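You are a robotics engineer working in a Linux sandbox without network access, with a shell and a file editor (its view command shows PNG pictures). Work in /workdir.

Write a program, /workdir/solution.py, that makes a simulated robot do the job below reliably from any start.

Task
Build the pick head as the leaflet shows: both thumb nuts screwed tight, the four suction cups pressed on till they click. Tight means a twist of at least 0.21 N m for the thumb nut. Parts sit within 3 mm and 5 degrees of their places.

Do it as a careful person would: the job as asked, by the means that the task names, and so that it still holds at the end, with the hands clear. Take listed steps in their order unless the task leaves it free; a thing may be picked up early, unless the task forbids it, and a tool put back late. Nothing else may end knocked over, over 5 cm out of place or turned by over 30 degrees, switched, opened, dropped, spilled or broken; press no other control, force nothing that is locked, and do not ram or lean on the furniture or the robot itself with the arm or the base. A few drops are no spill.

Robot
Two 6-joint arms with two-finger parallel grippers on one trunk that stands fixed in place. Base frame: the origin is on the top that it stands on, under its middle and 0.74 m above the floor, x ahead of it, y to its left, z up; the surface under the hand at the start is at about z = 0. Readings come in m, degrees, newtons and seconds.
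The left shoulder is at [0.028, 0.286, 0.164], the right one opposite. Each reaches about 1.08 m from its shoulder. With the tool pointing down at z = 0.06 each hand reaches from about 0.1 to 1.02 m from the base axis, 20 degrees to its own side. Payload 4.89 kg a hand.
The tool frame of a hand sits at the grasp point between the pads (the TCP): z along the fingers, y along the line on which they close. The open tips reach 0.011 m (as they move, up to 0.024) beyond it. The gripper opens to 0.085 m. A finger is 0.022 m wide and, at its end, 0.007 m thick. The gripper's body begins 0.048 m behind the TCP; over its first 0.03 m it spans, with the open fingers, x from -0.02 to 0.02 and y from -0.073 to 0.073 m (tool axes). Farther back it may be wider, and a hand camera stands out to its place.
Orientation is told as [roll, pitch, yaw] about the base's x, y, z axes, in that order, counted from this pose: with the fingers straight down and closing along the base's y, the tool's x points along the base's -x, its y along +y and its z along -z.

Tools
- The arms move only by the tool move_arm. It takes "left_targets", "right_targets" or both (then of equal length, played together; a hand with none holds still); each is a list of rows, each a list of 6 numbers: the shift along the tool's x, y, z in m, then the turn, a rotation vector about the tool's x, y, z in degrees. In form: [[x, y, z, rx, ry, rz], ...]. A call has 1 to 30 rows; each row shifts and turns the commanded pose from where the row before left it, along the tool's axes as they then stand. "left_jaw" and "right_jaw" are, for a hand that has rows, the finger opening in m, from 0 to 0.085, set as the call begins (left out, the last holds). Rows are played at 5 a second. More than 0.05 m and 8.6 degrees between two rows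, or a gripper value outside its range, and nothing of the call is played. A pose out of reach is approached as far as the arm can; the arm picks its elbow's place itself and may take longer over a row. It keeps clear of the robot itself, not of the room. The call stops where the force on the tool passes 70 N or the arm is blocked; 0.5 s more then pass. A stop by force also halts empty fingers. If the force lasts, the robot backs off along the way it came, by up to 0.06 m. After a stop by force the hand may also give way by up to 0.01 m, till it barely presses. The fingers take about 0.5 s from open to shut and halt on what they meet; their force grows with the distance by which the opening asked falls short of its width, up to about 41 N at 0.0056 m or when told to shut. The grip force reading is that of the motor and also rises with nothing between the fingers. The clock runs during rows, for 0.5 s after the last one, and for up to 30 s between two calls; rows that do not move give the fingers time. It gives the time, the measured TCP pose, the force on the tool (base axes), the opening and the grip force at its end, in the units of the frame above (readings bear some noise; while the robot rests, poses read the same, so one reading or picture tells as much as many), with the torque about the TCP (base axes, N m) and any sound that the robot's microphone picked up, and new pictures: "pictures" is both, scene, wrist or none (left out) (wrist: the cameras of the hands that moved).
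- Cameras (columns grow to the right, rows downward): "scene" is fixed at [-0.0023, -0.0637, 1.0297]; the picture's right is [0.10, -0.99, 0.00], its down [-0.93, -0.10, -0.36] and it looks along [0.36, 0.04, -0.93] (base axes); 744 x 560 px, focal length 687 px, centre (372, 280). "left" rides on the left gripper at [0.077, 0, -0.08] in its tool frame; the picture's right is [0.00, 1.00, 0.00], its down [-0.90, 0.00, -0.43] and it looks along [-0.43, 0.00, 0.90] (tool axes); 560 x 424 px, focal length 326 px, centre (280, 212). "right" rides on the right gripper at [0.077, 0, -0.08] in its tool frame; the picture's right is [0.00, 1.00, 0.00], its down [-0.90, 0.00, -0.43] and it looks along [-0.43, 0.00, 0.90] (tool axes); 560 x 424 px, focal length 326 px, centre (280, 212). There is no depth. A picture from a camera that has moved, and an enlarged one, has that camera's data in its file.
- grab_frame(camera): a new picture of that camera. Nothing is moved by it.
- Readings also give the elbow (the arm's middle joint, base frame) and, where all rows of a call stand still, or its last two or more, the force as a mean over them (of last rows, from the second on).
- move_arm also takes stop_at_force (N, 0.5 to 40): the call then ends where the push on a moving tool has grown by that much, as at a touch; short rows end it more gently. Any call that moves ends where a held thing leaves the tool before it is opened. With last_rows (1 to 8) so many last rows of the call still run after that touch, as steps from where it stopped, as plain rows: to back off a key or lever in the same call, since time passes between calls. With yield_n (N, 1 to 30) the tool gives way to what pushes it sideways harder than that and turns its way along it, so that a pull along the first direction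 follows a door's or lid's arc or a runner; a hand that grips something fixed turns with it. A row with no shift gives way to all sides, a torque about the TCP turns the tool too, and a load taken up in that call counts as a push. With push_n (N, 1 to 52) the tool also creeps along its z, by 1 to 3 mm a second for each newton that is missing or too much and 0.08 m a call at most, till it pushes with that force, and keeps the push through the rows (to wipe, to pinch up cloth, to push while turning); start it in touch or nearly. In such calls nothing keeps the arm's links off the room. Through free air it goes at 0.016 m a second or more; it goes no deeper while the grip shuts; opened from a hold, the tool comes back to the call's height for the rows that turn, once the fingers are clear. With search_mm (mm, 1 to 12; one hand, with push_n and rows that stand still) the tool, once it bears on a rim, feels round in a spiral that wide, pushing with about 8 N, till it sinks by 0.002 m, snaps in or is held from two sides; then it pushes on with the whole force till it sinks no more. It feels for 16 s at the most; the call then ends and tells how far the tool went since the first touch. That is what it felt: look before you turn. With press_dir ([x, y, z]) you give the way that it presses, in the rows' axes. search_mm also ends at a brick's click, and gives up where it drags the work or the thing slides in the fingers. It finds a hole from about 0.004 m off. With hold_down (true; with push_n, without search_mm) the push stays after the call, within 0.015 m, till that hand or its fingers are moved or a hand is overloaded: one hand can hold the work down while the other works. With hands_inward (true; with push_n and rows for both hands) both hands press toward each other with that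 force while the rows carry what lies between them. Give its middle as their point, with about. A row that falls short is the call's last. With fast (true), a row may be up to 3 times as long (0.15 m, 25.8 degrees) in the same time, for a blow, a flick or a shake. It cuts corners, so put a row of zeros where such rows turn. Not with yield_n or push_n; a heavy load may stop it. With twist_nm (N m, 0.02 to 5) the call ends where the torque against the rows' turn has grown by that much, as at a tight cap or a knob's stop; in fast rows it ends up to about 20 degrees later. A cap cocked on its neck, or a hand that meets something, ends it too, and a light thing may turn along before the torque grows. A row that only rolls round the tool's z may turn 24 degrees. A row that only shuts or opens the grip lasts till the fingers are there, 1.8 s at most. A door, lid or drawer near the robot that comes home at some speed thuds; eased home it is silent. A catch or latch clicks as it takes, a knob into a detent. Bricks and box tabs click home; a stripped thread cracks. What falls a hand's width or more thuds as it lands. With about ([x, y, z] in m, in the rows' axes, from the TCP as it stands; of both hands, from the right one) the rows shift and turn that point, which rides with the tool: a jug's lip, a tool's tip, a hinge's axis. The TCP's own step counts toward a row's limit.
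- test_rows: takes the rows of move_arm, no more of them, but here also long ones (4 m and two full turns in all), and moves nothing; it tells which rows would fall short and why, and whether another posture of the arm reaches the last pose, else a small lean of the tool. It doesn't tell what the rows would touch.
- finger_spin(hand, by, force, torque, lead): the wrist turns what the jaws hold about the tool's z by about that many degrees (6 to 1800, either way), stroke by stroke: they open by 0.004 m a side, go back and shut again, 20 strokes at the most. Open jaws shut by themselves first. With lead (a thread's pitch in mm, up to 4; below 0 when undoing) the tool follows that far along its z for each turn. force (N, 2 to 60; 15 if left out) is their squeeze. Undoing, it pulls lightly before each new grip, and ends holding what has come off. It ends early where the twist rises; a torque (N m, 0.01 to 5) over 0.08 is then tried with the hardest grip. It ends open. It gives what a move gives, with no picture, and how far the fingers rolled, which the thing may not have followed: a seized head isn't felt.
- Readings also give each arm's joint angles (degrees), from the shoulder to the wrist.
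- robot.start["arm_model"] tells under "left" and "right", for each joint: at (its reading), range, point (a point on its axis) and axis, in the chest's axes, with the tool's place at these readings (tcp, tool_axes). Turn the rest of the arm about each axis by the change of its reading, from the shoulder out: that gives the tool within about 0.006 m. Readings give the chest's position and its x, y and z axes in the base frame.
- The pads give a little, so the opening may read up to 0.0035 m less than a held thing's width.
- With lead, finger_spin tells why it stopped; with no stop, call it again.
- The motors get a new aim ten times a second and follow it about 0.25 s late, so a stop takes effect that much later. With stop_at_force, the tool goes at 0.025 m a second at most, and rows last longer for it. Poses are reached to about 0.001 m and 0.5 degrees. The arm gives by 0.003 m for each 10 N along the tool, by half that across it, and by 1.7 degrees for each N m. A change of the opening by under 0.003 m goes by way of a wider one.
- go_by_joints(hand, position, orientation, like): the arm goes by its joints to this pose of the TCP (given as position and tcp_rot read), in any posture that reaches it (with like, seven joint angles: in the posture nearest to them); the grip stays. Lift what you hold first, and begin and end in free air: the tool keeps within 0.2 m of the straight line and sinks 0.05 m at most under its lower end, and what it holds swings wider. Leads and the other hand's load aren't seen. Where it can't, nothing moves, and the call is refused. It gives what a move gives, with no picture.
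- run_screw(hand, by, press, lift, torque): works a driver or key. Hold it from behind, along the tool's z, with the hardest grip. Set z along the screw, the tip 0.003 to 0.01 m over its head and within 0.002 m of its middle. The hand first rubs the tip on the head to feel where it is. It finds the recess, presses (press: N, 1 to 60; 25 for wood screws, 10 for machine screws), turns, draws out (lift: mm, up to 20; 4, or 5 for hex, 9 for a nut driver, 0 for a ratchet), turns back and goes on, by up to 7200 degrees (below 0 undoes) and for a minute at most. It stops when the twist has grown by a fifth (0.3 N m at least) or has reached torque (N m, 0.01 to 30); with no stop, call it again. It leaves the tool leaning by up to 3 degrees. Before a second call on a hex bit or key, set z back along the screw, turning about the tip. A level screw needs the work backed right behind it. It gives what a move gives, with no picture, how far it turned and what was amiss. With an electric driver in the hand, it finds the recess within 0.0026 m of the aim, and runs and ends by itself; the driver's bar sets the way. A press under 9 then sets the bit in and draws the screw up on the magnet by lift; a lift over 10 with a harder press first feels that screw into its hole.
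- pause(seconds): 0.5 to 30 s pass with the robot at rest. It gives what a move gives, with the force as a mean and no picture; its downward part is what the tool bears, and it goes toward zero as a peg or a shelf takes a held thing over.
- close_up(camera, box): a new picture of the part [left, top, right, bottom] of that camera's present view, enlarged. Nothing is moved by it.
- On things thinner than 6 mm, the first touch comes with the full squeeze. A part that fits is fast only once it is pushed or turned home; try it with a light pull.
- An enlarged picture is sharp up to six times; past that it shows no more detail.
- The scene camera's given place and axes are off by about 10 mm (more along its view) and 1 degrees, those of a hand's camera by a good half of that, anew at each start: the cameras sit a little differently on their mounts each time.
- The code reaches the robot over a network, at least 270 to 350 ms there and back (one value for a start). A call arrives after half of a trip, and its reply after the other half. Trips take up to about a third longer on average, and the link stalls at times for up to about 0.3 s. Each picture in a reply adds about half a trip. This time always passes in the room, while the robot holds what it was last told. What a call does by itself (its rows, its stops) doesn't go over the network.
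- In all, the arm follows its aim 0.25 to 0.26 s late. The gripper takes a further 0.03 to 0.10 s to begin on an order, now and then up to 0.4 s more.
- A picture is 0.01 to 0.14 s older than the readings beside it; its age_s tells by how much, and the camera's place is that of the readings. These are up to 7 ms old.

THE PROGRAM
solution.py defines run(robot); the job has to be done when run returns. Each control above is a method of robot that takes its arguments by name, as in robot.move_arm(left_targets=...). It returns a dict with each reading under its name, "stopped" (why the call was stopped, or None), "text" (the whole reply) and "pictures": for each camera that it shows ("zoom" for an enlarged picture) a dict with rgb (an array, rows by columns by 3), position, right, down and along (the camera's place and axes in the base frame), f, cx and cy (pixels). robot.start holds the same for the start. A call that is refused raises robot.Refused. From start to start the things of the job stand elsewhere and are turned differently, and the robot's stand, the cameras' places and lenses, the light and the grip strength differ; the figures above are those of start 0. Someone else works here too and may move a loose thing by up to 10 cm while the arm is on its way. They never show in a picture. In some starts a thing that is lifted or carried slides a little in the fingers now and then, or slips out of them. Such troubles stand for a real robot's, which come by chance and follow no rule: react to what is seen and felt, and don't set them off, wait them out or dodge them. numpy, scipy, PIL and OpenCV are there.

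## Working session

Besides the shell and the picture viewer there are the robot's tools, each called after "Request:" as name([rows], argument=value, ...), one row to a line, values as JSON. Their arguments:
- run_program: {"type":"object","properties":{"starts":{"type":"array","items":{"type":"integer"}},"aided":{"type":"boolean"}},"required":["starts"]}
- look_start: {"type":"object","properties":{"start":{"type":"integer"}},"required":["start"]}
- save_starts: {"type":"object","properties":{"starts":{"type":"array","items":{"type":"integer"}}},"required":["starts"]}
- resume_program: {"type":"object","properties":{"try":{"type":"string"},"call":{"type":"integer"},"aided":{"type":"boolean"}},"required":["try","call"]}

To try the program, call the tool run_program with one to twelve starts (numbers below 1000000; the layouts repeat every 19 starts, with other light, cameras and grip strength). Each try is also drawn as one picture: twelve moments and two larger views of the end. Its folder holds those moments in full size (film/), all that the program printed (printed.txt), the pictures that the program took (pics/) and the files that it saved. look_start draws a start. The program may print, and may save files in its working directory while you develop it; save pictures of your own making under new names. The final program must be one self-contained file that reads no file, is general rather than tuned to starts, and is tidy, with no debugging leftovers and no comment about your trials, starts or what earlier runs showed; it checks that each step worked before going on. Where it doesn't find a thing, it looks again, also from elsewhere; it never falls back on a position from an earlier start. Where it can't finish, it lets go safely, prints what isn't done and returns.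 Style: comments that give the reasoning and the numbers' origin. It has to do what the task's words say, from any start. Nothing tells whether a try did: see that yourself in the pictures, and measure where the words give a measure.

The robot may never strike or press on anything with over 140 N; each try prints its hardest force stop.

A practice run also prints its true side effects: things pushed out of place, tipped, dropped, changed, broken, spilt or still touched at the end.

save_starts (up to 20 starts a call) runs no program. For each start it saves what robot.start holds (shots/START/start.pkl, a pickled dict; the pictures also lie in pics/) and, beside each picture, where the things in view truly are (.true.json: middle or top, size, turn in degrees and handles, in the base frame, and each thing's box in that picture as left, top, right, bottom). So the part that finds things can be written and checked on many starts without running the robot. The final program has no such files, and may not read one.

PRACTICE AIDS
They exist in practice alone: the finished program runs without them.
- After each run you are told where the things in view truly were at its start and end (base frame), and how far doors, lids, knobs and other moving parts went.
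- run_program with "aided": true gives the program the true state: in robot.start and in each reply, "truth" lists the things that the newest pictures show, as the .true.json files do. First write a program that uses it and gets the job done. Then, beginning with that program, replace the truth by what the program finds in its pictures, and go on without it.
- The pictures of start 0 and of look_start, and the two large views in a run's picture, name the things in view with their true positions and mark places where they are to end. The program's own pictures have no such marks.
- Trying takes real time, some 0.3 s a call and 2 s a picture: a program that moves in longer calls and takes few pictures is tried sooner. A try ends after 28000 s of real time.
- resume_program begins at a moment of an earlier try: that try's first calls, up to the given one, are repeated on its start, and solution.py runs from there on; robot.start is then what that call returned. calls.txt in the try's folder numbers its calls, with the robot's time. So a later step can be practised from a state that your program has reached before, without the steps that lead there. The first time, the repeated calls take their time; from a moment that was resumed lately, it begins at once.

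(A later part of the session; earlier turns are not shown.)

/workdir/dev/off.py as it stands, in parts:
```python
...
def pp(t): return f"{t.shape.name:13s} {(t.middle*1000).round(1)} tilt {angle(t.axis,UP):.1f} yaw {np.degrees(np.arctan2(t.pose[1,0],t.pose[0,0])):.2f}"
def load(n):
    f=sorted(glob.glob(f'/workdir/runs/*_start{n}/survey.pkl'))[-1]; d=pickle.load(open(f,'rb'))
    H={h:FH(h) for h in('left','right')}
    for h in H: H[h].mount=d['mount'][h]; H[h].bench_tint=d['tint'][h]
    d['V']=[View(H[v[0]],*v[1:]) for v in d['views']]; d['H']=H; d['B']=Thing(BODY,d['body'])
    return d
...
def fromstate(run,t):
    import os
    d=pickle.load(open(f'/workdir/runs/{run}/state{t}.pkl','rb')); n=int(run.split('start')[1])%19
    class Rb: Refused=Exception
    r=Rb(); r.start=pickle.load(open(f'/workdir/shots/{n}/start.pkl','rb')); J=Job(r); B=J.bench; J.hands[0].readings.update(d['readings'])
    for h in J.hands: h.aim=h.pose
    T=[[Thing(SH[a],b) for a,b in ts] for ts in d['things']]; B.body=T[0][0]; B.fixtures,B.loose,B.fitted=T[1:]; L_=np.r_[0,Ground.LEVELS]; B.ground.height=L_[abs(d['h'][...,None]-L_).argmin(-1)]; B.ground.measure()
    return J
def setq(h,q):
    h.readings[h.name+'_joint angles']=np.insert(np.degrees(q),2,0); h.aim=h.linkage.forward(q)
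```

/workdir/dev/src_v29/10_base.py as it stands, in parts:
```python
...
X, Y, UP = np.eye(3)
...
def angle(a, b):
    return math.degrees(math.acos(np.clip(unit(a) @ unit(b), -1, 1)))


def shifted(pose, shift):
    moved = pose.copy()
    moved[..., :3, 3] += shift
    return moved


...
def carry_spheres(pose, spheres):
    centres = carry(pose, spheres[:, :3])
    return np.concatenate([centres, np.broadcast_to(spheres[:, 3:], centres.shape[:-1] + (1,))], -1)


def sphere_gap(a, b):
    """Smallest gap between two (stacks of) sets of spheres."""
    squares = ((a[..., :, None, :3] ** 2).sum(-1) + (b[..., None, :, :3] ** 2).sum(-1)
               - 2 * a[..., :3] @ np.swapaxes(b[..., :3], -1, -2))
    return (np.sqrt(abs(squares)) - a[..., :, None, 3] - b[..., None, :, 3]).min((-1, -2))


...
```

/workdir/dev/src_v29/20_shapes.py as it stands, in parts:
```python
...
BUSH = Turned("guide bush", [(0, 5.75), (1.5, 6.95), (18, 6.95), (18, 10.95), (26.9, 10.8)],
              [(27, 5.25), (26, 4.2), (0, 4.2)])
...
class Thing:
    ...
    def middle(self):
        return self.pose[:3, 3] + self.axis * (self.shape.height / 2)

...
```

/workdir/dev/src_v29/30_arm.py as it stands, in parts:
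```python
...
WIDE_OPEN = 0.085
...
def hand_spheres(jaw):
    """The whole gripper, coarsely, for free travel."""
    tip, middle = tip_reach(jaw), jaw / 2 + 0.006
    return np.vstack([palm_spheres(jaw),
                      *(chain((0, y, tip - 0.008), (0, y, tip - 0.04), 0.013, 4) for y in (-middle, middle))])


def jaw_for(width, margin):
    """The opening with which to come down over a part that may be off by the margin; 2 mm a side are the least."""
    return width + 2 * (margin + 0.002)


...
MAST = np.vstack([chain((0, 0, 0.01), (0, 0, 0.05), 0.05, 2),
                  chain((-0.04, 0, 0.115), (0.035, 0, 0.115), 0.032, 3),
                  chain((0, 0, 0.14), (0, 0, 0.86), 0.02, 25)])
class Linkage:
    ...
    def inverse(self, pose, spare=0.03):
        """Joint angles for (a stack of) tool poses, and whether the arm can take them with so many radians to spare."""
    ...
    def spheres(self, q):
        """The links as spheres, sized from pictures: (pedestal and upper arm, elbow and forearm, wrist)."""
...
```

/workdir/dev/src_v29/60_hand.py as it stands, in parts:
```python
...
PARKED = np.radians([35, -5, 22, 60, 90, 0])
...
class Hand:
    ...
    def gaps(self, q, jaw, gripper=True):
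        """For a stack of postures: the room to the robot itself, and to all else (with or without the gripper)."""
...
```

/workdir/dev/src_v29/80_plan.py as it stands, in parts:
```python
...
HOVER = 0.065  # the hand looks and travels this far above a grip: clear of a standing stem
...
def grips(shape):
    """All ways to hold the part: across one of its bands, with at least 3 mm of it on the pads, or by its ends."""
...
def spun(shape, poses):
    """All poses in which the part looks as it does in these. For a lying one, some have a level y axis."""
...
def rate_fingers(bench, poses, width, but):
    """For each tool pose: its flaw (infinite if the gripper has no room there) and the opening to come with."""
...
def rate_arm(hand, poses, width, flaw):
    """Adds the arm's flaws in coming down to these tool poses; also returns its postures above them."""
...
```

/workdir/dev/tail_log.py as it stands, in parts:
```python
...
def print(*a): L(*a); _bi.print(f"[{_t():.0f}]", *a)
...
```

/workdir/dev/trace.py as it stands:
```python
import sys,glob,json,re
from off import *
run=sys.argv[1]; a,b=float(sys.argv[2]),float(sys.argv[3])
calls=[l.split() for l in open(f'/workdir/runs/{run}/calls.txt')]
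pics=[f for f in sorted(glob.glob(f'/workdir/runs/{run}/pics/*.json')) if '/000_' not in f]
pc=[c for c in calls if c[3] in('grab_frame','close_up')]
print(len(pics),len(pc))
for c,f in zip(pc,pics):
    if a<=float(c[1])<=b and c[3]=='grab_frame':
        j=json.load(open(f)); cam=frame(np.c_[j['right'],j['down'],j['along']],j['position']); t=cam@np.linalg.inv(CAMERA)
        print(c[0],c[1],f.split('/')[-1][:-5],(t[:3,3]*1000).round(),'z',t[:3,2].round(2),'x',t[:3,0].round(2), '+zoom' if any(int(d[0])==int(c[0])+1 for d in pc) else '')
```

```bash
cd /workdir/dev; cat > balk2.py <<'EOF'
from off import *
import re
J=fromstate('038_start7478',503); H={h.name:h for h in J.hands}
O=pickle.load(open('/workdir/runs/039_start6004/map.pkl','rb'))
def parts(h,pose,jaw):
    q,_=h.linkage.inverse(pose); root,fore,wr=h.linkage.spheres(q)
    g=carry_spheres(pose,hand_spheres(round(jaw,3))); o=h.other.parked_spheres
    fix=np.vstack([root,o,MAST])
    return np.array([sphere_gap(g[-8:],fix),sphere_gap(g[:-8],fix),sphere_gap(wr,fix),sphere_gap(g,fore),sphere_gap(np.vstack([root,fore]),np.vstack([o,MAST]))])*1000
T={}
for name,jaw,az,lean,roll,z,P,text in O:
    m=re.search(r"\(row (\d+): ([^;]*); short by ([\d.]+)",text)
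    if not m: s=text[:20]
    else:
        k=int(m[1]); r=180-4*(k-5); g=parts(H[name],P[k],jaw)
        s=f"{r if k>5 else '>180'}{'' if 'body' in m[2] else '('+m[2][:12]+')'} {'fpwfa'[g.argmin()]}{g.min():.0f}"
    T.setdefault((name,az,lean,roll),[]).append(f"j{jaw*1000:.0f}z{z*1000:.0f}:{s}".ljust(20))
for k,v in T.items(): print(str(k).ljust(24),*v)
EOF
OMP_NUM_THREADS=1 timeout 300 python3 balk2.py
```

```text
('right', 0, 0, 0)       j30z25:>180 p-12     j30z60:>180 p-21     j30z95:>180 p-12     j85z25:>180 p-12     j85z95:>180 p-12    
('right', 0, 0, 90)      j30z25:>180 w-9      j30z60:>180 p-15     j30z95:>180 p-7      j85z25:>180 w-9      j85z95:>180 p-7     
('right', 0, 0, 180)     j30z25:>180 w-9      j30z60:>180 a6       j30z95:>180 p5       j85z25:>180 w-9      j85z95:>180 p2      
('right', 0, 20, 0)      j30z25:148 p3        j30z60:144 p1        j30z95:140 p13       j85z25:148 p3        j85z95:148 p19      
('right', 0, 20, 90)     j30z25:148 p26       j30z60:144 p13       j30z95:144 p17       j85z25:152 f21       j85z95:144 p13      
('right', 0, 20, 180)    j30z25:148 w30       j30z60:136 p21       j30z95:140 p22       j85z25:148 w30       j85z95:148 p29      
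('right', 0, 40, 0)      j30z25:108 p12       j30z60:120 f27       j30z95:108 f22       j85z25:96 p-0        j85z95:116 p28      
('right', 0, 40, 90)     j30z25:132 f22       j30z60:132 f22       j30z95:104 f4        j85z25:144 f21       j85z95:124 f10      
('right', 0, 40, 180)    j30z25:108 f15       j30z60:124 f31       j30z95:108 f22       j85z25:92 f18        j85z95:116 p28      
('right', 0, 60, 0)      j30z25:108 f12       j30z60:124 f28       j30z95:112 f24       j85z25:92 f17        j85z95:92 f17       
('right', 0, 60, 90)     j30z25:128 f19       j30z60:132 f26       j30z95:112 f15       j85z25:132 f23       j85z95:112 f8       
('right', 0, 60, 180)    j30z25:108 f12       j30z60:124 f28       j30z95:112 f24       j85z25:92 f17        j85z95:92 f17       
('right', 50, 0, 0)      j30z25:>180 p-13     j30z60:>180 p-21     j30z95:>180 p-12     j85z25:>180 p-13     j85z95:>180 p-12    
('right', 50, 0, 90)     j30z25:>180 w-9      j30z60:>180 p-16     j30z95:>180 p-7      j85z25:>180 w-9      j85z95:>180 p-7     
('right', 50, 0, 180)    j30z25:>180 w-9      j30z60:>180 p10      j30z95:>180 p5       j85z25:>180 w-9      j85z95:>180 p2      
('right', 50, 20, 0)     j30z25:148 p2        j30z60:144 p1        j30z95:144 p16       j85z25:148 p2        j85z95:148 p19      
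('right', 50, 20, 90)    j30z25:148 p26       j30z60:144 p13       j30z95:144 p17       j85z25:152 f21       j85z95:144 p12      
('right', 50, 20, 180)   j30z25:148 w30       j30z60:140 p25       j30z95:144 p27       j85z25:148 w30       j85z95:148 p28      
('right', 50, 40, 0)     j30z25:108 p12       j30z60:124 f31       j30z95:112 f26       j85z25:96 p-0        j85z95:116 p27      
('right', 50, 40, 90)    j30z25:132 f21       j30z60:132 f22       j30z95:104 f4        j85z25:144 f21       j85z95:124 f10      
('right', 50, 40, 180)   j30z25:108 f15       j30z60:124 f31       j30z95:112 f26       j85z25:92 f18        j85z95:116 p27      
('right', 50, 60, 0)     j30z25:112 f15       j30z60:124 f27       j30z95:112 f24       j85z25:92 f17        j85z95:92 f17       
('right', 50, 60, 90)    j30z25:132 f23       j30z60:132 f26       j30z95:112 f15       j85z25:136 f26       j85z95:116 f11      
('right', 50, 60, 180)   j30z25:112 f15       j30z60:124 f27       j30z95:112 f24       j85z25:92 f17        j85z95:92 f17       
('left', 0, 0, 0)        j30z25:172(the arm woul) a-26 j30z60:172(the arm woul) a-25 j30z95:160(the arm woul) a-26 j85z25:172(the arm woul) a-26 j85z95:164(the arm woul) a-25
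('left', 0, 0, 90)       j30z25:156 a-32      j30z60:140(the arm woul) a-34 j30z95:140(the arm woul) a-31 j85z25:>180 a-22     j85z95:152(the arm woul) a-28
('left', 0, 0, 180)      j30z25:128(the arm woul) a-41 j30z60:128(the arm woul) a-35 j30z95:124(the arm woul) a-34 j85z25:132(the arm woul) a-40 j85z95:124(the arm woul) a-34
('left', 50, 0, 0)       j30z25:176(the arm woul) p7 j30z60:>180(the arm woul) p9 j30z95:176(the arm woul) p11 j85z25:176(the arm woul) p7 j85z95:176(the arm woul) p11
('left', 50, 0, 90)      j30z25:156 a23       j30z60:144(the arm woul) p14 j30z95:148(the arm woul) p16 j85z25:172 a29       j85z95:152(the arm woul) p15
('left', 50, 0, 180)     j30z25:132(the arm woul) p7 j30z60:136(the arm woul) p9 j30z95:136(the arm woul) p13 j85z25:132(the arm woul) p7 j85z95:136(the arm woul) p13
('left', 50, 20, 0)      j30z25:136(the arm woul) p7 j30z60:136(the arm woul) p9 j30z95:132(the arm woul) p16 j85z25:136(the arm woul) p7 j85z95:132(the arm woul) p16
('left', 50, 20, 90)     j30z25:136 f26       j30z60:132 f22       j30z95:120(the arm woul) p17 j85z25:152 f21       j85z95:136(the arm woul) f17
('left', 50, 20, 180)    j30z25:108 f20       j30z60:116 p25       j30z95:112 p28       j85z25:100(the arm woul) p12 j85z95:104(the arm woul) p20
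('left', 50, 40, 0)      j30z25:108 f15       j30z60:120 f27       j30z95:108 f22       j85z25:96(the arm woul) p12 j85z95:88(the arm woul) p21
('left', 50, 40, 90)     j30z25:132 f21       j30z60:132 f22       j30z95:104 f4        j85z25:144 f21       j85z95:124(the arm woul) f10
('left', 50, 40, 180)    j30z25:108 f15       j30z60:120 f27       j30z95:108 f22       j85z25:84 f11        j85z95:every row is in reac
('left', 50, 60, 0)      j30z25:108 f11       j30z60:124 f27       j30z95:112 f24       j85z25:88 f14        j85z95:every row is in reac
('left', 50, 60, 90)     j30z25:128 f19       j30z60:132 f26       j30z95:112 f15       j85z25:132 f23       j85z95:112(the arm woul) f11
('left', 50, 60, 180)    j30z25:108 f11       j30z60:124 f27       j30z95:112 f24       j85z25:84 f10        j85z95:every row is in reac
```

```bash
cd /workdir/dev; cat > t60.py <<'EOF'
from off import *
J=fromstate('038_start7478',557); B=J.bench
for h in J.hands: setq(h,PARKED)
p=[p for p in B.loose if p.shape is BUSH][0]; print(pp(p),p.axis)
G=B.ground; i,j=np.rint((p.middle[:2]-G.CORNER)/G.CELL).astype(int)
for a in range(i+12,i-14,-1): print(f"{G.points[a,0,0]*1000:4.0f}",''.join('B' if (a,b)==(i,j) else '.123456789abcde'[np.searchsorted(np.r_[0,G.LEVELS],G.height[a,b]-1e-6)] for b in range(j+25,j-26,-1)))
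src_=spun(BUSH,[p.pose]); best={}
for g in grips(BUSH):
    w=round(g.width*1000)
    P=src_@g.pose; f,jaw=rate_fingers(B,P,g.width,p)
    best.setdefault(w,[0,0,[]]); best[w][0]+=1; best[w][1]+=np.isfinite(f).any()
    if np.isfinite(f).any() and best[w][1]<60:
        for h in J.hands:
            fa,_=rate_arm(h,P,g.width,f); k=fa.argmin()
            if np.isfinite(fa[k]): best[w][2].append((round(fa[k]+g.flaw),h.name,round(angle(-P[k,:3,2],UP)),(P[k,:3,3]*1000).round()))
for w,b in best.items(): print(w,b[0],b[1],sorted(b[2],key=first)[:3])
EOF
OMP_NUM_THREADS=1 timeout 500 python3 t60.py
```

```text
guide bush    [169.6 461.7   9.4] tilt 78.0 yaw -49.28 [ 0.6381 -0.7413  0.2079]
 216 111111111111111111111111111111111111111111111111111
 212 111111111111111111111111111111111111111111111111111
 208 111111111111111111111111111111111111111111111111111
 204 111111111111111111111111111111111111111111111111111
 200 111111111111111111111111111111111111111111111111111
 196 111111111111111111111111111111111111111111111111111
 192 1111111111111111111111111.1111111111111111111111111
 188 111111111111111111111111...111111111111111111111111
 184 11111111111111111111111.....11111111111111111111111
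 180 11111111111111111111111......1111111111111111111111
 176 111111111111111111111.........111111111111111111111
 172 11111111111111111111..........111111111111111111111
 168 11111111111111111111.....B.....11111111111111111111
 164 11111111111111111111..........111111111111111111111
 160 111111111111111111111......1.1111111111111111111111
 156 1111111111111111111111....111.............111111111
 152 11111111111111111111111..1...................111111
 148 111111111111111111111111.......................1111
 144 1111111111111111111111...........................11
 140 111111111111111111111.............................1
 136 1111111111111111111................................
 132 111111111111111111.................................
 128 11111111111111111..................................
 124 1111111111111111...................................
 120 1111111111111111...................................
 116 111111111111111....................................
22 1380 395 []
14 383 20 []
27 644 277 []
32 1104 358 []
```

```bash
cd /workdir/dev; cat > t61.py <<'EOF'
from off import *
J=fromstate('038_start7478',557); B=J.bench
for h in J.hands: setq(h,PARKED)
print(B.ground.sides)
p=[p for p in B.loose if p.shape is BUSH][0]
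src_=spun(BUSH,[p.pose])
for w in (27,32,22):
  gs=sorted([g for g in grips(BUSH) if round(g.width*1000)==w],key=lambda g:g.flaw); n=0
  for g in gs:
    P=src_@g.pose; f,jaw=rate_fingers(B,P,g.width,p); ks=np.flatnonzero(np.isfinite(f)); ks=[k for k in ks if P[k,:3,2]@[-.93,-.36,0]>0.3]
    if not ks: continue
    n+=1
    for k in ks:
        for h in J.hands:
            q,able=h.linkage.inverse(np.array([P[k],shifted(P[k],HOVER*UP)]))
            print(w,round(g.flaw),h.name,'lean',round(angle(-P[k,:3,2],UP)),(P[k,:3,3]*1000).round(),'camz',P[k,2,0].round(1),able,(np.ravel(h.gaps(q[1:],WIDE_OPEN))*1000).round(),(np.ravel(h.gaps(q[:1],jaw_for(g.width,.004),gripper=False))*1000).round(),np.degrees(q[0]).round())
    if n>2: break
EOF
OMP_NUM_THREADS=1 timeout 500 python3 t61.py
```

```text
(np.float64(-0.517), np.float64(0.8810000000000001))
27 20 left lean 32 [174. 471.  30.] camz 0.5 [ True  True] [ 1. 24.] [-16.  21.] [-76. -24. 157. 101.  98. -26.]
27 20 right lean 32 [174. 471.  30.] camz 0.5 [False False] [-30.  49.] [-27.  45.] [72. 82.  0. 51. 84. 23.]
27 21 left lean 32 [171. 469.  32.] camz 0.5 [ True  True] [-11.  28.] [-11.  25.] [-77. -26. 157. 100.  99. -37.]
27 21 right lean 32 [171. 469.  32.] camz 0.5 [False False] [-32.  47.] [-28.  47.] [73. 82.  0. 51. 84. 33.]
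27 21 left lean 32 [173. 470.  30.] camz 0.5 [ True  True] [-1. 28.] [-19.  21.] [-77. -25. 157. 101.  98. -27.]
27 21 right lean 32 [173. 470.  30.] camz 0.5 [False False] [-31.  49.] [-27.  45.] [72. 82.  0. 51. 84. 23.]
32 39 left lean 32 [174. 468.  30.] camz 0.5 [ True  True] [ 4. 20.] [-23.  20.] [-76. -25. 157. 101.  98. -15.]
32 39 right lean 32 [174. 468.  30.] camz 0.5 [False False] [-31.  54.] [-27.  45.] [72. 82.  0. 51. 84. 11.]
32 39 left lean 32 [175. 469.  31.] camz 0.5 [ True  True] [ 5. 20.] [-22.  21.] [-76. -25. 157. 101.  98. -15.]
32 39 right lean 32 [175. 469.  31.] camz 0.5 [False False] [-31.  55.] [-27.  46.] [72. 82.  0. 51. 84. 11.]
```

```bash
cd /workdir/dev; sed -i 's/>0.3\]/>0.6]/; s/for h in J.hands:$/for h in J.hands[:1]:/; s/if n>2/if n>5/' t61.py; OMP_NUM_THREADS=1 timeout 500 python3 t61.py; grep -n "BUSH\|CUP\|STEM\|NUT" ../src/20_shapes.py | head -20
```

```text
(np.float64(-0.517), np.float64(0.8810000000000001))
116:BUSH = Turned("guide bush", [(0, 5.75), (1.5, 6.95), (18, 6.95), (18, 10.95), (26.9, 10.8)],
118:STEM = Turned("nozzle stem", [(0, 2.9), (1.3, 3.95), (25, 3.95), (25, 8.95), (28, 8.95), (28, 5.95), (51.6, 5.75),
120:NUT = Turned("thumb nut", [(0, 8.5), (4, 8.5), (4, 13.8), (14, 13.8)], [(14, 4.4), (0, 4.4)])
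121:CUP = Turned("suction cup", [(0, 7.7), (8.6, 7.9), (10.3, 6.5), (12, 8.4), (14, 6.5), (17.8, 9.1)],
123:KINDS = ((BUSH, NUT), (CUP,), (STEM,))  # the small parts by colour: brass, blue, steel
167:STEPS = (Step(BUSH, BORES, entry=0.036, home=0.018, short=0.008, bands=((18, 27, 22), (2, 18, 14)), lies=(78,)),
168:         Step(STEM, BORES, entry=0.045, home=0.020, short=0.004, bands=((28, 52, 12), (2, 25, 8)), lies=(98, 78)),
170:         Step(NUT, STUDS, entry=0.071, home=0.064, short=0.0, bands=((4, 14, 27.6),)),
171:         Step(CUP, BORES, entry=0.0785, home=0.072, short=-0.002, bands=((0, 18, 18),), lies=(86,)))
```

```bash
cd /workdir/runs/037_start7344/pics; ls | tail -24 | tr '\n' ' '; sed -n 386,430p ../calls.txt | tr '\n' ';'; cd /workdir/dev; python3 - <<'EOF'
import cv2,glob,numpy as np
fs=sorted(glob.glob('/workdir/runs/037_start7344/pics/*.png'))[-10:]
ims=[cv2.resize(cv2.imread(f),(480,363)) for f in fs]
ims=[ims[i] for i in (0,1,3,4,5,9)]
cv2.imwrite('/workdir/pics/m.png',np.vstack([np.hstack(ims[:3]),np.hstack(ims[3:])]))
EOF
```

```text
435_left.json 435_left.png 436_zoom.json 436_zoom.png 439_left.json 439_left.png 440_zoom.json 440_zoom.png 446_left.json 446_left.png 447_zoom.json 447_zoom.png 449_left.json 449_left.png 450_zoom.json 450_zoom.png 459_left.json 459_left.png 460_zoom.json 460_zoom.png 469_left.json 469_left.png 470_zoom.json 470_zoom.png 386 977.5 s close_up;387 985.2 s move_arm;388 986.4 s move_arm;389 986.8 s grab_frame;390 987.4 s close_up;391 989.7 s move_arm;392 994.0 s move_arm;393 995.3 s move_arm;394 996.6 s move_arm;395 1000.3 s move_arm;396 1000.7 s grab_frame;397 1001.3 s close_up;398 1003.7 s move_arm;399 1004.1 s grab_frame;400 1004.6 s close_up;401 1006.6 s move_arm;402 1008.0 s move_arm;403 1009.4 s move_arm;404 1026.7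 s move_arm;405 1028.3 s move_arm;406 1031.8 s move_arm;407 1033.3 s move_arm;408 1033.7 s grab_frame;409 1034.4 s close_up;410 1036.4 s move_arm;411 1037.8 s move_arm;412 1039.2 s move_arm;413 1056.7 s move_arm;414 1058.1 s move_arm;415 1061.6 s move_arm;416 1063.1 s move_arm;417 1063.5 s grab_frame;418 1064.1 s close_up;419 1066.1 s move_arm;420 1067.4 s move_arm;421 1068.8 s move_arm;422 1086.3 s move_arm;423 1087.6 s move_arm;424 1091.1 s move_arm;425 1094.8 s move_arm;426 1096.2 s move_arm;427 1097.4 s move_arm;428 1102.4 s move_arm;
```

View /workdir/pics/m.png

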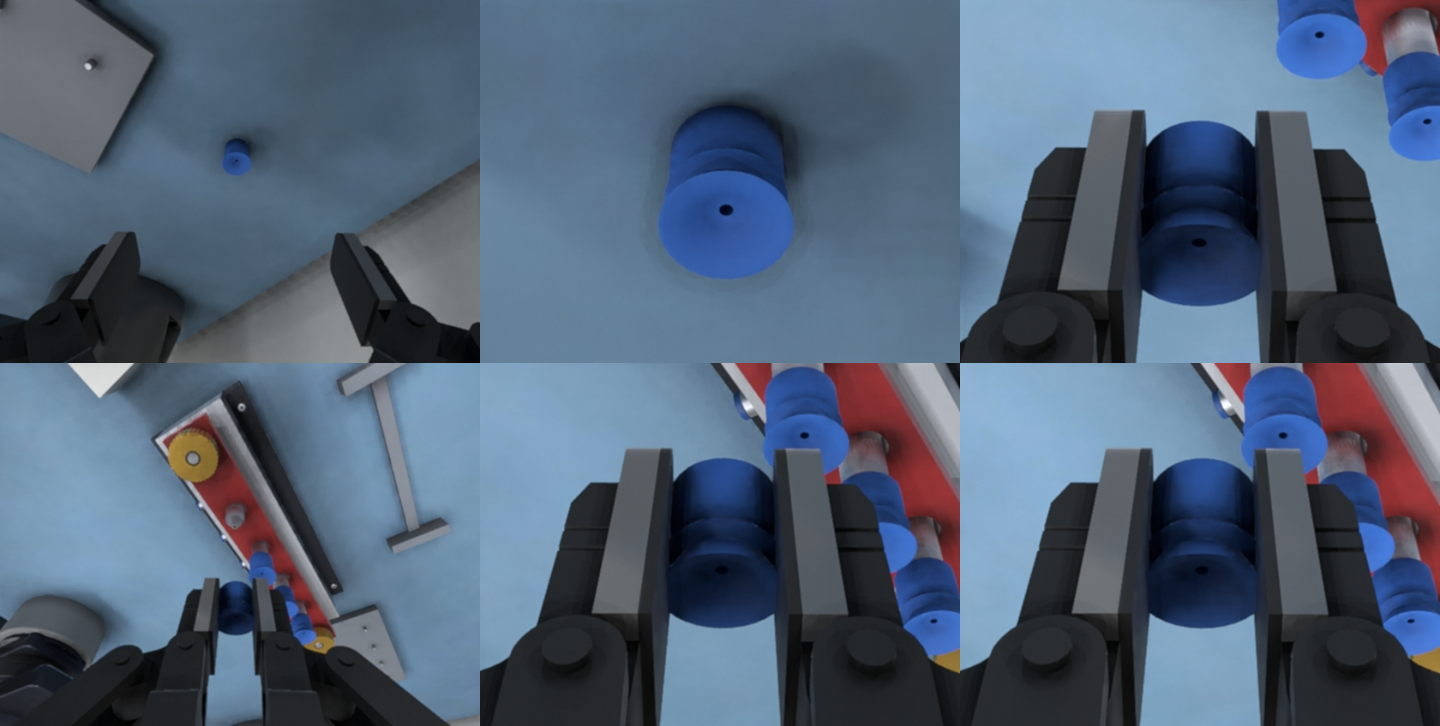

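```bash
cd /workdir; cat src/40_view.py
```

```text
# ------------------------------------------------------------------ pictures

def sample(image, pixels, outside=0):
    """The image's values at the nearest pixels."""
    column, row = np.moveaxis(np.rint(pixels).astype(int), -1, 0)
    within = (column >= 0) & (column < image.shape[1]) & (row >= 0) & (row < image.shape[0])
    return np.where(within, image[row * within, column * within], outside)


def edge_field(rgb):
    """The picture's edges as complex numbers.

    The phase is twice the direction across the edge, so light-to-dark and dark-to-light are alike.
    The size nears 1 once the contrast is well above the grain, whose energy is 1 to 2.
    """
    image = rgb.astype(np.float32)
    dx, dy = (cv2.Sobel(image, -1, *order, scale=1 / 8) for order in ((1, 0), (0, 1)))
    xx, yy, xy = (cv2.transform(a * b, np.ones((1, 3))) for a, b in ((dx, dx), (dy, dy), (dx, dy)))
    return (xx - yy + 2j * xy) / (xx + yy + 8)


def blurred(image, sigma):
    if np.iscomplexobj(image):
        return blurred(image.real, sigma) + 1j * blurred(image.imag, sigma)
    return cv2.GaussianBlur(image, (0, 0), sigma)


def blueness(rgb):
    """Log of blue over red. Adding 4 keeps the grain in dark pixels from swamping it."""
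    logs = np.log(rgb[..., ::2] + np.float32(4))
    return logs[..., 1] - logs[..., 0]


def disc(width):
    return cv2.getStructuringElement(cv2.MORPH_ELLIPSE, (width, width))


def edge_phase(pixels):
    """What edge_field holds, conjugated, on an edge through these pairs of pixels."""
    along = unit(pixels[..., 1, :] - pixels[..., 0, :])
    return -(along[..., 0] - 1j * along[..., 1]) ** 2


@dataclass(eq=False)
class View:
    """A hand camera's picture. Its place follows from the tool's pose and the hand's calibration."""
    hand: "Hand"
    tool: np.ndarray
    rgb: np.ndarray
    focal: float
    centre: np.ndarray
    robot: np.ndarray  # the robot's spheres when the picture was taken

    @property
    def camera(self):
        return self.tool @ self.hand.mount

    @property
    def eye(self):
        return self.camera[:3, 3]

    def project(self, points):
        camera = self.camera
        seen = (points - camera[:3, 3]) @ camera[:3, :3]
        return seen[..., :2] * (self.focal / np.maximum(seen[..., 2:], 0.01)) + self.centre

    def grain(self, point):
        """The size of a pixel at that point."""
        return (point - self.eye) @ self.camera[:3, 2] / self.focal

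    def clear(self):
        """The pixels that the robot doesn't cover, with room for an uncalibrated camera."""
        height, width = self.rgb.shape[:2]
        column, row = np.meshgrid(np.linspace(0, width, 70), np.linspace(0, height, 53))
        rays = unit(np.dstack([column - self.centre[0], row - self.centre[1], self.focal + 0 * row]))
        centres = (self.robot[:, :3] - self.eye) @ self.camera[:3, :3]
        # The arm's joints have square rims beyond their spheres, and are as blue as the bench.
        radii = self.robot[:, 3] + np.where((self.robot[:, 3] > 0.041) & (self.robot[:, 2] > 0.12), 0.02, 0.005)
        tangent = (centres ** 2).sum(1) - radii ** 2
        covered = (rays @ centres[tangent > 0].T > np.sqrt(tangent[tangent > 0])).any(-1)
        return cv2.resize(covered.astype(np.float32), (width, height)) < 0.3

    def shows(self, points):
        return sample(self.clear, self.project(points), False)

    def tint(self):
        """Each pixel's blueness, less the bench's own. Shadows and exposure cancel in this ratio."""
        return blueness(self.rgb) - self.hand.bench_tint

    def hue(self, shape):
        """How much each pixel has the part's colour; clearly so from 1 on. Steel has none of its own."""
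        if shape is CUP:  # a far deeper blue than the bench, whose own tint varies by about 0.15
            return self.tint() / 0.3
        if shape in (BUSH, NUT):  # brass has more green than blue, unless it mirrors the bench
            return 0.5 + np.log((self.rgb[..., 1] + np.float32(4)) / (self.rgb[..., 2] + np.float32(4))) / 0.7
        return np.ones(self.rgb.shape[:2])

    def edges(self, shape):
        """The edge field where it could come from that shape: this leaves out shadows and most clutter."""
        return edge_field(self.rgb) * self.clear * cv2.dilate(np.uint8(self.hue(shape) > 0.5), disc(5))

    def around(self, point, radius, grain):
        """The cut-out round a point, shrunk where its pixels are finer than the grain."""
        size = np.array(self.rgb.shape[1::-1])
        middle, reach = self.project(point), radius / self.grain(point)
        low = np.clip(middle - reach, 0, size - 16).astype(int)
        high = np.clip(middle + reach, low + 16, size).astype(int)
        scale = min(1.0, self.grain(point) / grain)
        rgb, clear = (cv2.resize(image[low[1]:high[1], low[0]:high[0]], None, fx=scale, fy=scale,
                                 interpolation=cv2.INTER_AREA) for image in (self.rgb, self.clear.view(np.uint8)))
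        cut = replace(self, rgb=rgb, focal=self.focal * scale, centre=(self.centre - low + 0.5) * scale - 0.5)
        cut.clear = clear > 0
        return cut

    def cover(self, things, margin, decks=False):
        """For each pixel, the height of the thing (or just its deck) that it shows; NaN where it shows none."""
        image = np.full(self.rgb.shape[:2], np.nan, np.float32)
        solids = [solid[len(solid) // 2 * decks:] for thing in things
                  for solid in thing.corners(margin)[:1 if decks else None]]
        for solid in sorted(solids, key=lambda corners: corners[:, 2].max()):
            if self.grain(solid).min() > 0:
                outline = cv2.convexHull(np.rint(self.project(solid)).astype(np.int32))
                cv2.fillConvexPoly(image, outline, float(solid[:, 2].max()))
        return image

    def marks(self, thing, others=()):
        """The thing's edge marks, in its own frame, that neither the robot nor the others hide."""
        marks = thing.shape.edges(thing.local(self.eye))
        points = carry(thing.pose, marks[:, 0])
        shown = self.shows(points)
        middle = thing.middle
        for other in others:
            if math.dist(other.middle, middle) < other.shape.radius + thing.shape.radius + 0.03:
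                rays = points[:, None] + unit(self.eye - points)[:, None] * np.geomspace(0.002, 0.1, 28)[:, None]
                shown &= other.distance(rays).min(1) > -0.2 * MM
        return marks[shown]


# ------------------------------------------------------- fitting shapes to edges

def spread(shift, degrees, axes=np.eye(3)):
    """How firmly a fit is tied to its first pose: the inverse covariance for these deviations."""
    deviation = np.r_[np.broadcast_to(shift, 3), np.radians(np.broadcast_to(degrees, 3))] + 1e-6
    both = np.kron(np.eye(2), axes)
    return both @ np.diag(deviation ** -2.0) @ both.T


STANDING = spread((0.01, 0.01, 0), (0, 0, 10))  # free to slide and turn on its floor, but not to rise or tip
MOUNTING = spread(0.007, 0.7)  # the data sheet's tolerance for a hand camera
COARSE, FINE = (1.0, 1.0), (0.5, 0.5, 0.25)  # a fit's passes, in mm a pixel; each pulls from 2 to 3 pixels off
SURE, FAINT = 0.5, 0.35  # the likeness from which a shape counts as found, and as present where expected
FEW_MARKS = 70  # fewer fit somewhere by chance; every shape has over 100


class Match:
    """Where one picture shows a thing's edges: the strongest edge near each projected mark."""

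    def __init__(self, view, thing, marks, reach):
        pixels = view.project(carry(thing.pose, marks))
        along = unit(pixels[:, 1] - pixels[:, 0])
        across = along[:, ::-1] * [1, -1]
        steps = np.arange(-reach - 1, reach + 1.1, 0.5)
        comb = pixels[:, :1] + steps[:, None] * across[:, None]
        colours = sum(cv2.remap(view.rgb, (comb + k * along[:, None]).astype(np.float32), None, cv2.INTER_CUBIC,
                                borderMode=cv2.BORDER_REPLICATE) / 3 for k in (-1, 0, 1))
        # The peak of the colour's slope across each mark, refined by a parabola through its neighbours.
        slope = np.linalg.norm(colours[:, 2:] - colours[:, :-2], axis=2)
        before, here, after, steps = slope[:, :-2], slope[:, 1:-1], slope[:, 2:], steps[2:-2]
        merit = np.sqrt(here) * ((here >= before) & (here > after)) * np.exp(-(steps / reach) ** 2)
        best = np.arange(len(marks)), merit.argmax(1)
        before, here, after = before[best], here[best], after[best]
        offset = steps[best[1]] + np.clip((before - after) / np.minimum(before - 2 * here + after, -1e-6), -1, 1) / 4
        self.view, self.points, self.across, self.reach = view, marks[:, 0], across, reach
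        self.found = pixels[:, 0] + offset[:, None] * across
        self.weight = (merit[best] > 0) * here ** 2 / (here ** 2 + 8 ** 2)  # grain gives slopes of about 3

    def equations(self, pose):
        """Each mark's miss in pixels and weight, and its change with a step of the thing and of the mount."""
        view, points = self.view, carry(pose, self.points)
        camera, pixels = view.camera, view.project(points)
        miss = ((self.found - pixels) * self.across).sum(1)
        inward = -((pixels - view.centre) * self.across).sum(1) / view.focal
        pull = np.c_[self.across, inward] @ camera[:3, :3].T / view.grain(points)[:, None]
        by_thing = np.c_[pull, np.cross(points - pose[:3, 3], pull)]
        by_mount = -np.c_[pull @ view.tool[:3, :3], np.cross(points - camera[:3, 3], pull) @ view.tool[:3, :3]]
        return miss, self.weight, by_thing, by_mount


def solve(thing, matches, start, tie, hands=()):
    """Moves the thing, and these hands' camera mounts, to suit the matches (robust Gauss-Newton)."""
    for slack in (4, 2, 1, 1):  # outliers count less with each round
        normal = linalg.block_diag(tie, *[MOUNTING] * len(hands))
        wish = normal @ np.concatenate([difference(start, thing.pose), *(difference(CAMERA, h.mount) for h in hands)])
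        for match in matches:
            miss, weight, by_thing, by_mount = match.equations(thing.pose)
            slopes = np.hstack([by_thing, *(by_mount * (hand is match.view.hand) for hand in hands)])
            weight = weight / (1 + (miss / (slack * match.reach / 4)) ** 2)
            normal, wish = normal + slopes.T * weight @ slopes, wish + slopes.T @ (weight * miss)
        steps = np.linalg.solve(normal, wish).reshape(-1, 6)
        thing.pose = nudged(thing.pose, steps[0])
        for hand, step in zip(hands, steps[1:]):
            hand.mount = nudged(hand.mount, step)


def fit(thing, views, tie, others=(), grains=COARSE + FINE):
    """A copy of the thing, drawn onto the edges in the views from coarse to fine."""
    fitted = Thing(thing.shape, thing.pose)
    for grain in grains:
        cuts = [view.around(fitted.middle, 1.3 * thing.shape.radius + 0.008, grain * MM) for view in views]
        marks = [(cut, cut.marks(fitted, others)) for cut in cuts]
        matches = [Match(cut, fitted, shown, 3 if grain >= 1 else 2) for cut, shown in marks if len(shown)]
        solve(fitted, matches, thing.pose, tie)
    return fitted


def likeness(thing, views, others=(), fewest=FEW_MARKS):
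    """How well the views show the thing's edges: about 0 on bare bench or clutter, 1 at the very best."""
    total = count = 0
    for view in views:
        cut = view.around(thing.middle, 1.3 * thing.shape.radius, 0.35 * MM)
        pixels = cut.project(carry(thing.pose, cut.marks(thing, others)))
        total += (sample(cut.edges(thing.shape), pixels[:, 0]) * edge_phase(pixels)).real.sum()
        count += len(pixels)
    return total / max(count, fewest)


def is_phantom(thing, others):
    """Whether it can't be there: on the bench within a tray, by over the 2 mm that either may be off, or in a stud."""
    corners = thing.corners().reshape(-1, 3)
    feet = corners[corners[:, 2] < 0.002] * [1, 1, 0] + 0.005 * UP
    if len(feet) and any(other.distance(feet).min() < -0.002 for other in others if other.shape in TRAYS):
        return True
    # A stud looks just like a stem on its head.
    return thing.shape is STEM and any(other.distance(thing.middle) < 0 for other in others if other.shape is BODY)


def likeliest(things, views, others):
    """The one that the views show best and that can be there, as (likeness, thing)."""
    return max(((likeness(thing, views, others) - is_phantom(thing, others), thing) for thing in things), key=first)


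class EdgeMap:
    """Tells for every place in an edge field at once how well some marks fit there."""

    def __init__(self, field, border):
        self.size = field.shape
        self.padded = [fft.next_fast_len(length + math.ceil(border)) for length in field.shape]
        self.spectrum = fft.fft2(blurred(field.astype(np.complex64), 1.0), self.padded)

    def scores(self, pixels):
        stamp = np.zeros(self.padded, np.complex64)
        at = -np.rint(pixels[:, 0, ::-1]).astype(int) % self.padded
        np.add.at(stamp, tuple(at.T), edge_phase(pixels) / len(pixels))
        return fft.ifft2(self.spectrum * fft.fft2(stamp)).real[:self.size[0], :self.size[1]]


def find_flat(shape, views, area, floor=0.0):
    """The best place for a level shape in the area (x from, x to, y from, y to), by its top face's edges.

    The views are mapped onto that face's plane, where the edges have one size and only slide and turn.
    """
    cell, top = 0.0025, shape.marks[0, 0, 2]
    marks = shape.marks[np.isclose(shape.marks[:, 0, 2], top)]
    x, y = np.meshgrid(np.arange(*area[:2], cell), np.arange(*area[2:], cell))
    plane = np.dstack([x, y, floor + top + 0 * x])
    field, count = 0, 0
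    for view in views:
        pixels = view.project(plane).astype(np.float32)
        shown = sample(view.clear, pixels, False)
        flat = cv2.remap(view.rgb, pixels, None, cv2.INTER_LINEAR, borderMode=cv2.BORDER_REPLICATE)
        field, count = field + edge_field(flat) * shown, count + shown
    edges, options = EdgeMap(field / np.maximum(count, 1), shape.radius / cell), []
    for yaw in range(0, 180, 3):  # all these shapes look the same after half a turn
        scores = edges.scores((marks @ turn(UP, yaw).T)[..., :2] / cell)
        options.append((scores.max(), yaw, scores.argmax()))
    _, yaw, at = max(options)
    return Thing(shape, frame(turn(UP, yaw), (x.flat[at], y.flat[at], floor)))


def posed(shape, middle, rotation):
    """A thing given by its middle instead of its origin."""
    return Thing(shape, frame(rotation, middle - rotation[:, 2] * shape.height / 2))


def resting(shape, spot, yaw, tilt):
    """A part that is tilted so far, with its middle over the spot and its lowest point level with it."""
    depth = -(shape.corners() @ turn(Y, tilt)[2]).min() + shape.height / 2 * math.cos(math.radians(tilt))
    return posed(shape, spot + depth * UP, turn(UP, yaw) @ turn(Y, tilt))


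def shifts(reach, axes=np.eye(3), step=0.002):
    """Shifts up to the reach along each of the axes."""
    return grid(*(span(length, step) for length in reach)) @ axes.T


class Finder:
    """Searches the views for a part, within a radius of a place."""

    def __init__(self, shape, views, place, radius, others, grain=1.1 * MM):
        self.shape, self.views, self.place, self.others = shape, views, place, others
        self.cuts = [view.around(place, radius, grain) for view in views]
        self.maps = [EdgeMap(cut.edges(shape), shape.radius / cut.grain(place)) for cut in self.cuts]

    def slid(self, guess, moves):
        """The guess, shifted by that one of the moves which suits the edges best; with its score."""
        scores, middle = np.zeros(len(moves)), guess.middle
        for cut, edges in zip(self.cuts, self.maps):
            marks = cut.project(carry(guess.pose, guess.shape.edges(guess.local(cut.eye)))) - cut.project(middle)
            scores += sample(edges.scores(marks), cut.project(middle + moves))
        return scores.max(), Thing(guess.shape, shifted(guess.pose, moves[scores.argmax()]))

    def leaders(self, guesses, moves, count):
        """The best few of the slid guesses that differ from each other."""
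        chosen = []
        for _, thing in sorted((self.slid(guess, moves) for guess in guesses), key=first, reverse=True):
            if len(chosen) < count and all(angle(thing.axis, other.axis) > 15
                                           or math.dist(thing.middle, other.middle) > 0.005 for other in chosen):
                chosen.append(thing)
        return chosen

    def among(self, guesses, moves, tie, count=2):
        """The best fit that these guesses lead to, with its likeness."""
        fits = [fit(start, self.views, tie, self.others) for start in self.leaders(guesses, moves, count)]
        return likeliest(fits, self.views, self.others)

    def resting(self, floors, attitudes):
        return [resting(self.shape, np.r_[self.place[:2], z], *attitude) for z in floors for attitude in attitudes]

    def upright(self, floors):
        """Tries the part standing upright at these heights."""
        return max((self.among(self.resting([z], [(0, 0)]), shifts((0.012, 0.012, 0)), STANDING) for z in floors),
                   key=first)

    def at_rest(self, floors, reach):
        """Tries the ways that a turned part rests on a level floor: upright, on its head, or lying any way round."""
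        lying = grid(range(0, 360, 8), STEP_OF[self.shape].lies)
        guesses = self.resting(floors, [(0, 0), (0, 180), *lying])
        fits = [settle(guess, self.views, self.others) for guess in self.leaders(guesses, shifts((reach, reach, 0)), 5)]
        return likeliest(fits, self.views, self.others)

    def askew(self, floors):
        """Tries every attitude of a turned part that leans on something, from about these heights up.

        Each tilt sends its own leaders on: seen end-on, a part would fit any round blob better at first.
        """
        step, fits = math.degrees(0.006 / self.shape.radius), []  # its ends move by 6 mm
        for tilt in 90 + span(90, 90 / round(90 / step)):
            yaws = np.linspace(0, 360, round(360 * math.sin(math.radians(tilt)) / step) or 1, endpoint=False)
            guesses = self.resting(np.add(floors, 0.005), grid(yaws, [tilt]))
            for guess in self.leaders(guesses, shifts((0.024, 0.024, 0.006)), 1 + (abs(tilt - 90) < 45)):
                guess, = self.leaders(nods(guess, step / 2), shifts((0.004,) * 3), 1)
                fits.append(settle_askew(guess, self.views, self.others, step / 4))
        return likeliest(fits, self.views, self.others)


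def nods(part, degrees):
    """The part as it is, and tipped so far in six directions."""
    turns = [np.eye(3), *(turn(turn(UP, yaw) @ X, degrees) for yaw in range(0, 360, 60))]
    return [posed(part.shape, part.middle, part.pose[:3, :3] @ nod) for nod in turns]


def settle(part, views, others):
    """A copy of the part, slid by up to 4 mm and turned a little on its floor to where it suits the edges best.

    Unlike a coarse fit, this isn't led astray by the highlights on steel.
    """
    finder = Finder(part.shape, views, part.middle, part.shape.radius + 0.008, others, 0.5 * MM)
    yaws = span(6, 2) if angle(part.axis, UP) % 180 > 2 else [0]
    guesses = [posed(part.shape, part.middle, turn(UP, yaw) @ part.pose[:3, :3]) for yaw in yaws]
    return fit(finder.leaders(guesses, shifts((0.004, 0.004, 0), step=0.5 * MM), 1)[0], views, STANDING, others, FINE)


def settle_askew(part, views, others, degrees):
    """The same for a part that may also lie higher or lower and be tipped by about that much."""
    finder = Finder(part.shape, views, part.middle, part.shape.radius + 0.008, others, 0.5 * MM)
    for tip in (degrees, degrees / 2):
        part, = finder.leaders(nods(part, tip), shifts((0.003,) * 3, step=0.6 * MM), 1)
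    return fit(part, views, spread(0.002, 4), others, FINE)


def confirm(thing, views, others):
    """Tells whether the views show a resting thing about where it is thought to be; if so, corrects its pose.

    Less proof is needed for a thing being just where it was than for its having moved.
    """
    stayed = fit(thing, views, spread((0.0005, 0.0005, 0), (0, 0, 0.3)), others, FINE)
    moved = settle(thing, views, others) if thing.shape in SMALL else fit(thing, views, STANDING, others)
    like_stayed, like_moved = (likeness(fitted, views, others) for fitted in (stayed, moved))
    if like_moved > max(SURE, like_stayed + 0.04):
        thing.pose = moved.pose
    elif like_stayed > FAINT:
        thing.pose = stayed.pose
    return like_moved > SURE or like_stayed > FAINT
```

```bash
cd /workdir/dev; OMP_NUM_THREADS=1 python3 trace.py 037_start7344 0 125 | cut -c1-60; sed -n 60,125p ../src/20_shapes.py
```

```text
150 150
6 13.8 008_left [ 333. -100.  442.] z [-0.43  0.   -0.9 ] x 
8 17.2 010_left [208. -73. 336.] z [-0.01 -0.   -1.  ] x [-0
10 21.2 013_left [331. -88. 336.] z [ 0. -0. -1.] x [ 0.5  -
13 31.4 017_right [208.  68. 336.] z [-0.01  0.01 -1.  ] x [
15 35.4 020_right [331.  86. 337.] z [-0.    0.01 -1.  ] x [
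17 38.7 022_right [410. 321. 314.] z [ 0.11  0.41 -0.9 ] x [
19 41.5 025_right [260. 342. 314.] z [ 0.    0.43 -0.9 ] x [
21 47.6 028_right [ 443. -318.  315.] z [-0.31 -0.3  -0.9 ] 
23 50.7 030_right [ 501. -349.  313.] z [-0.   -0.43 -0.9 ] 
27 67.0 036_left [ 119. -298.  301.] z [ 0.01  0.01 -1.  ] x
32 89.8 044_right [109. 223. 299.] z [ 0.01 -0.01 -1.  ] x [
34 93.7 047_right [516. 179. 313.] z [ 0.31 -0.3  -0.9 ] x [
37 103.0 051_right [ 545. -335.  314.] z [ 0.42 -0.11 -0.9 ]
39 107.4 054_right [289.  -5. 145.] z [ 0.01 -0.01 -1.  ] x 
41 111.7 056_right [270.  -3. 145.] z [-0.   -0.01 -1.  ] x 
44 122.5 060_left [275.  -6. 146.] z [-0.   -0.01 -1.  ] x [
    def corners(self, margin=0.0):
        """For each solid, points that span it."""
        at = np.radians(np.arange(15, 360, 30))
        x, y, half_length, half_width, radius, bottom, top = self.solids.T[..., None]
        px = x + np.sign(np.cos(at)) * half_length + (radius + margin) * np.cos(at)
        py = y + np.sign(np.sin(at)) * half_width + (radius + margin) * np.sin(at)
        return np.concatenate([np.stack([px, py, z + 0 * px], -1) for z in (bottom, top)], 1)


class Turned(Shape):
    """A part made by turning a profile (z, radius) about z; rings are further circular edges."""

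    def __init__(self, name, profile, rings):
        steps = [(z0, z1, max(r0, r1)) for (z0, r0), (z1, r1) in itertools.pairwise(profile) if z1 > z0]
        super().__init__(name, [cylinder(r, z0, z1) for z0, z1, r in steps])
        self.profile = np.array(profile, float)
        self.shoulder = self.profile[self.profile[:, 1].argmax(), 0] * MM  # where it hangs when sunk in a hole
        self.rings = np.vstack([ring(r, z) for z, r in [*profile, *rings]])

    def edges(self, eye):
        """The edges hardly change with the eye's place, so they are kept per 3 degrees and 25 % of range."""
        toward = eye - UP * self.height / 2
        seen = self._edges_from(round(angle(toward, UP) / 3) * 3, round(math.log(np.linalg.norm(toward), 1.25)))
        return seen @ turn(UP, math.degrees(math.atan2(eye[1], eye[0]))).T

    @functools.cache
    def _edges_from(self, zenith, log_range):
        eye = (turn(Y, zenith) @ UP * 1.25 ** log_range + UP * self.height / 2) / MM
        marks = [self.rings]
        for (z0, r0), (z1, r1) in itertools.pairwise(self.profile):
            # Each conical stretch has two outlines, where the sight lines graze it.
            cos = (r0 + (r1 - r0) * (eye[2] - z0) / (z1 - z0)) / max(eye[0], 1e-6) if z1 > z0 else 2
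            if abs(cos) < 1:
                for sin in (math.sqrt(1 - cos ** 2), -math.sqrt(1 - cos ** 2)):
                    marks.append(line((r0 * cos, r0 * sin, z0), (r1 * cos, r1 * sin, z1)))
        # A mark is hidden if its sight line passes through the part.
        marks = np.vstack(marks)
        start = marks[:, :1] / MM
        rays = start + unit(eye - start) * np.geomspace(0.5, 60, 40)[:, None]
        inside = np.hypot(rays[..., 0], rays[..., 1]) + 0.1 < np.interp(rays[..., 2], *self.profile.T, 0, 0)
        return marks[~inside.any(1)].astype(np.float32)


BORES, STUDS = (-54, -18, 18, 54), (-100, 100)  # along the body
BODY = Shape("body",
             [box(230, 50, 0, 36), box(230, 78, 0, 6), box(120, 78, 0, 26),  # block, foot, air fittings
              *(cylinder(r, 36, top, x) for x in STUDS for r, top in ((9, 49), (4, 71)))],
             [rectangle(230, 50, 36), *(ring(7, 36, x, 3) for x in BORES), *(ring(9, 49, x, 3) for x in STUDS),
              *(line((-115, y, 6), (115, y, 6), 6) for y in (-39, 39))])
RACK = Shape("nozzle rack", [box(172, 96, 0, 32)], [rectangle(172, 96, 32)])
BOARD = Shape("peg board",  # its pegs may be along either side
              [box(172, 96, 0, 10), *(cylinder(2, 10, 16, x, y) for x in (-63, -21, 21, 63) for y in (-26, 26))],
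              [rectangle(172, 96, 10)])
REST = Shape("plate rest", [box(164, 12, 0, 14), box(12, 50, 0, 14, -76), box(12, 50, 0, 14, 76)])
PLATE = Shape("keeper plate", [box(230, 30, 0, 8)],
              [rectangle(230, 30, 8), *(ring(6.5, 8, x, 3) for x in BORES), *(ring(4.5, 8, x, 3) for x in STUDS)])
BUSH = Turned("guide bush", [(0, 5.75), (1.5, 6.95), (18, 6.95), (18, 10.95), (26.9, 10.8)],
              [(27, 5.25), (26, 4.2), (0, 4.2)])
STEM = Turned("nozzle stem", [(0, 2.9), (1.3, 3.95), (25, 3.95), (25, 8.95), (28, 8.95), (28, 5.95), (51.6, 5.75),
                              (51.6, 2.35), (57.2, 2.35), (58.5, 1.6)], [(58.5, 0.8)])
NUT = Turned("thumb nut", [(0, 8.5), (4, 8.5), (4, 13.8), (14, 13.8)], [(14, 4.4), (0, 4.4)])
CUP = Turned("suction cup", [(0, 7.7), (8.6, 7.9), (10.3, 6.5), (12, 8.4), (14, 6.5), (17.8, 9.1)],
             [(14.6, 1), (0, 2.7)])
KINDS = ((BUSH, NUT), (CUP,), (STEM,))  # the small parts by colour: brass, blue, steel
SMALL = sum(KINDS, ())
TRAYS = (RACK, BOARD, BODY)  # parts may lie on these
```

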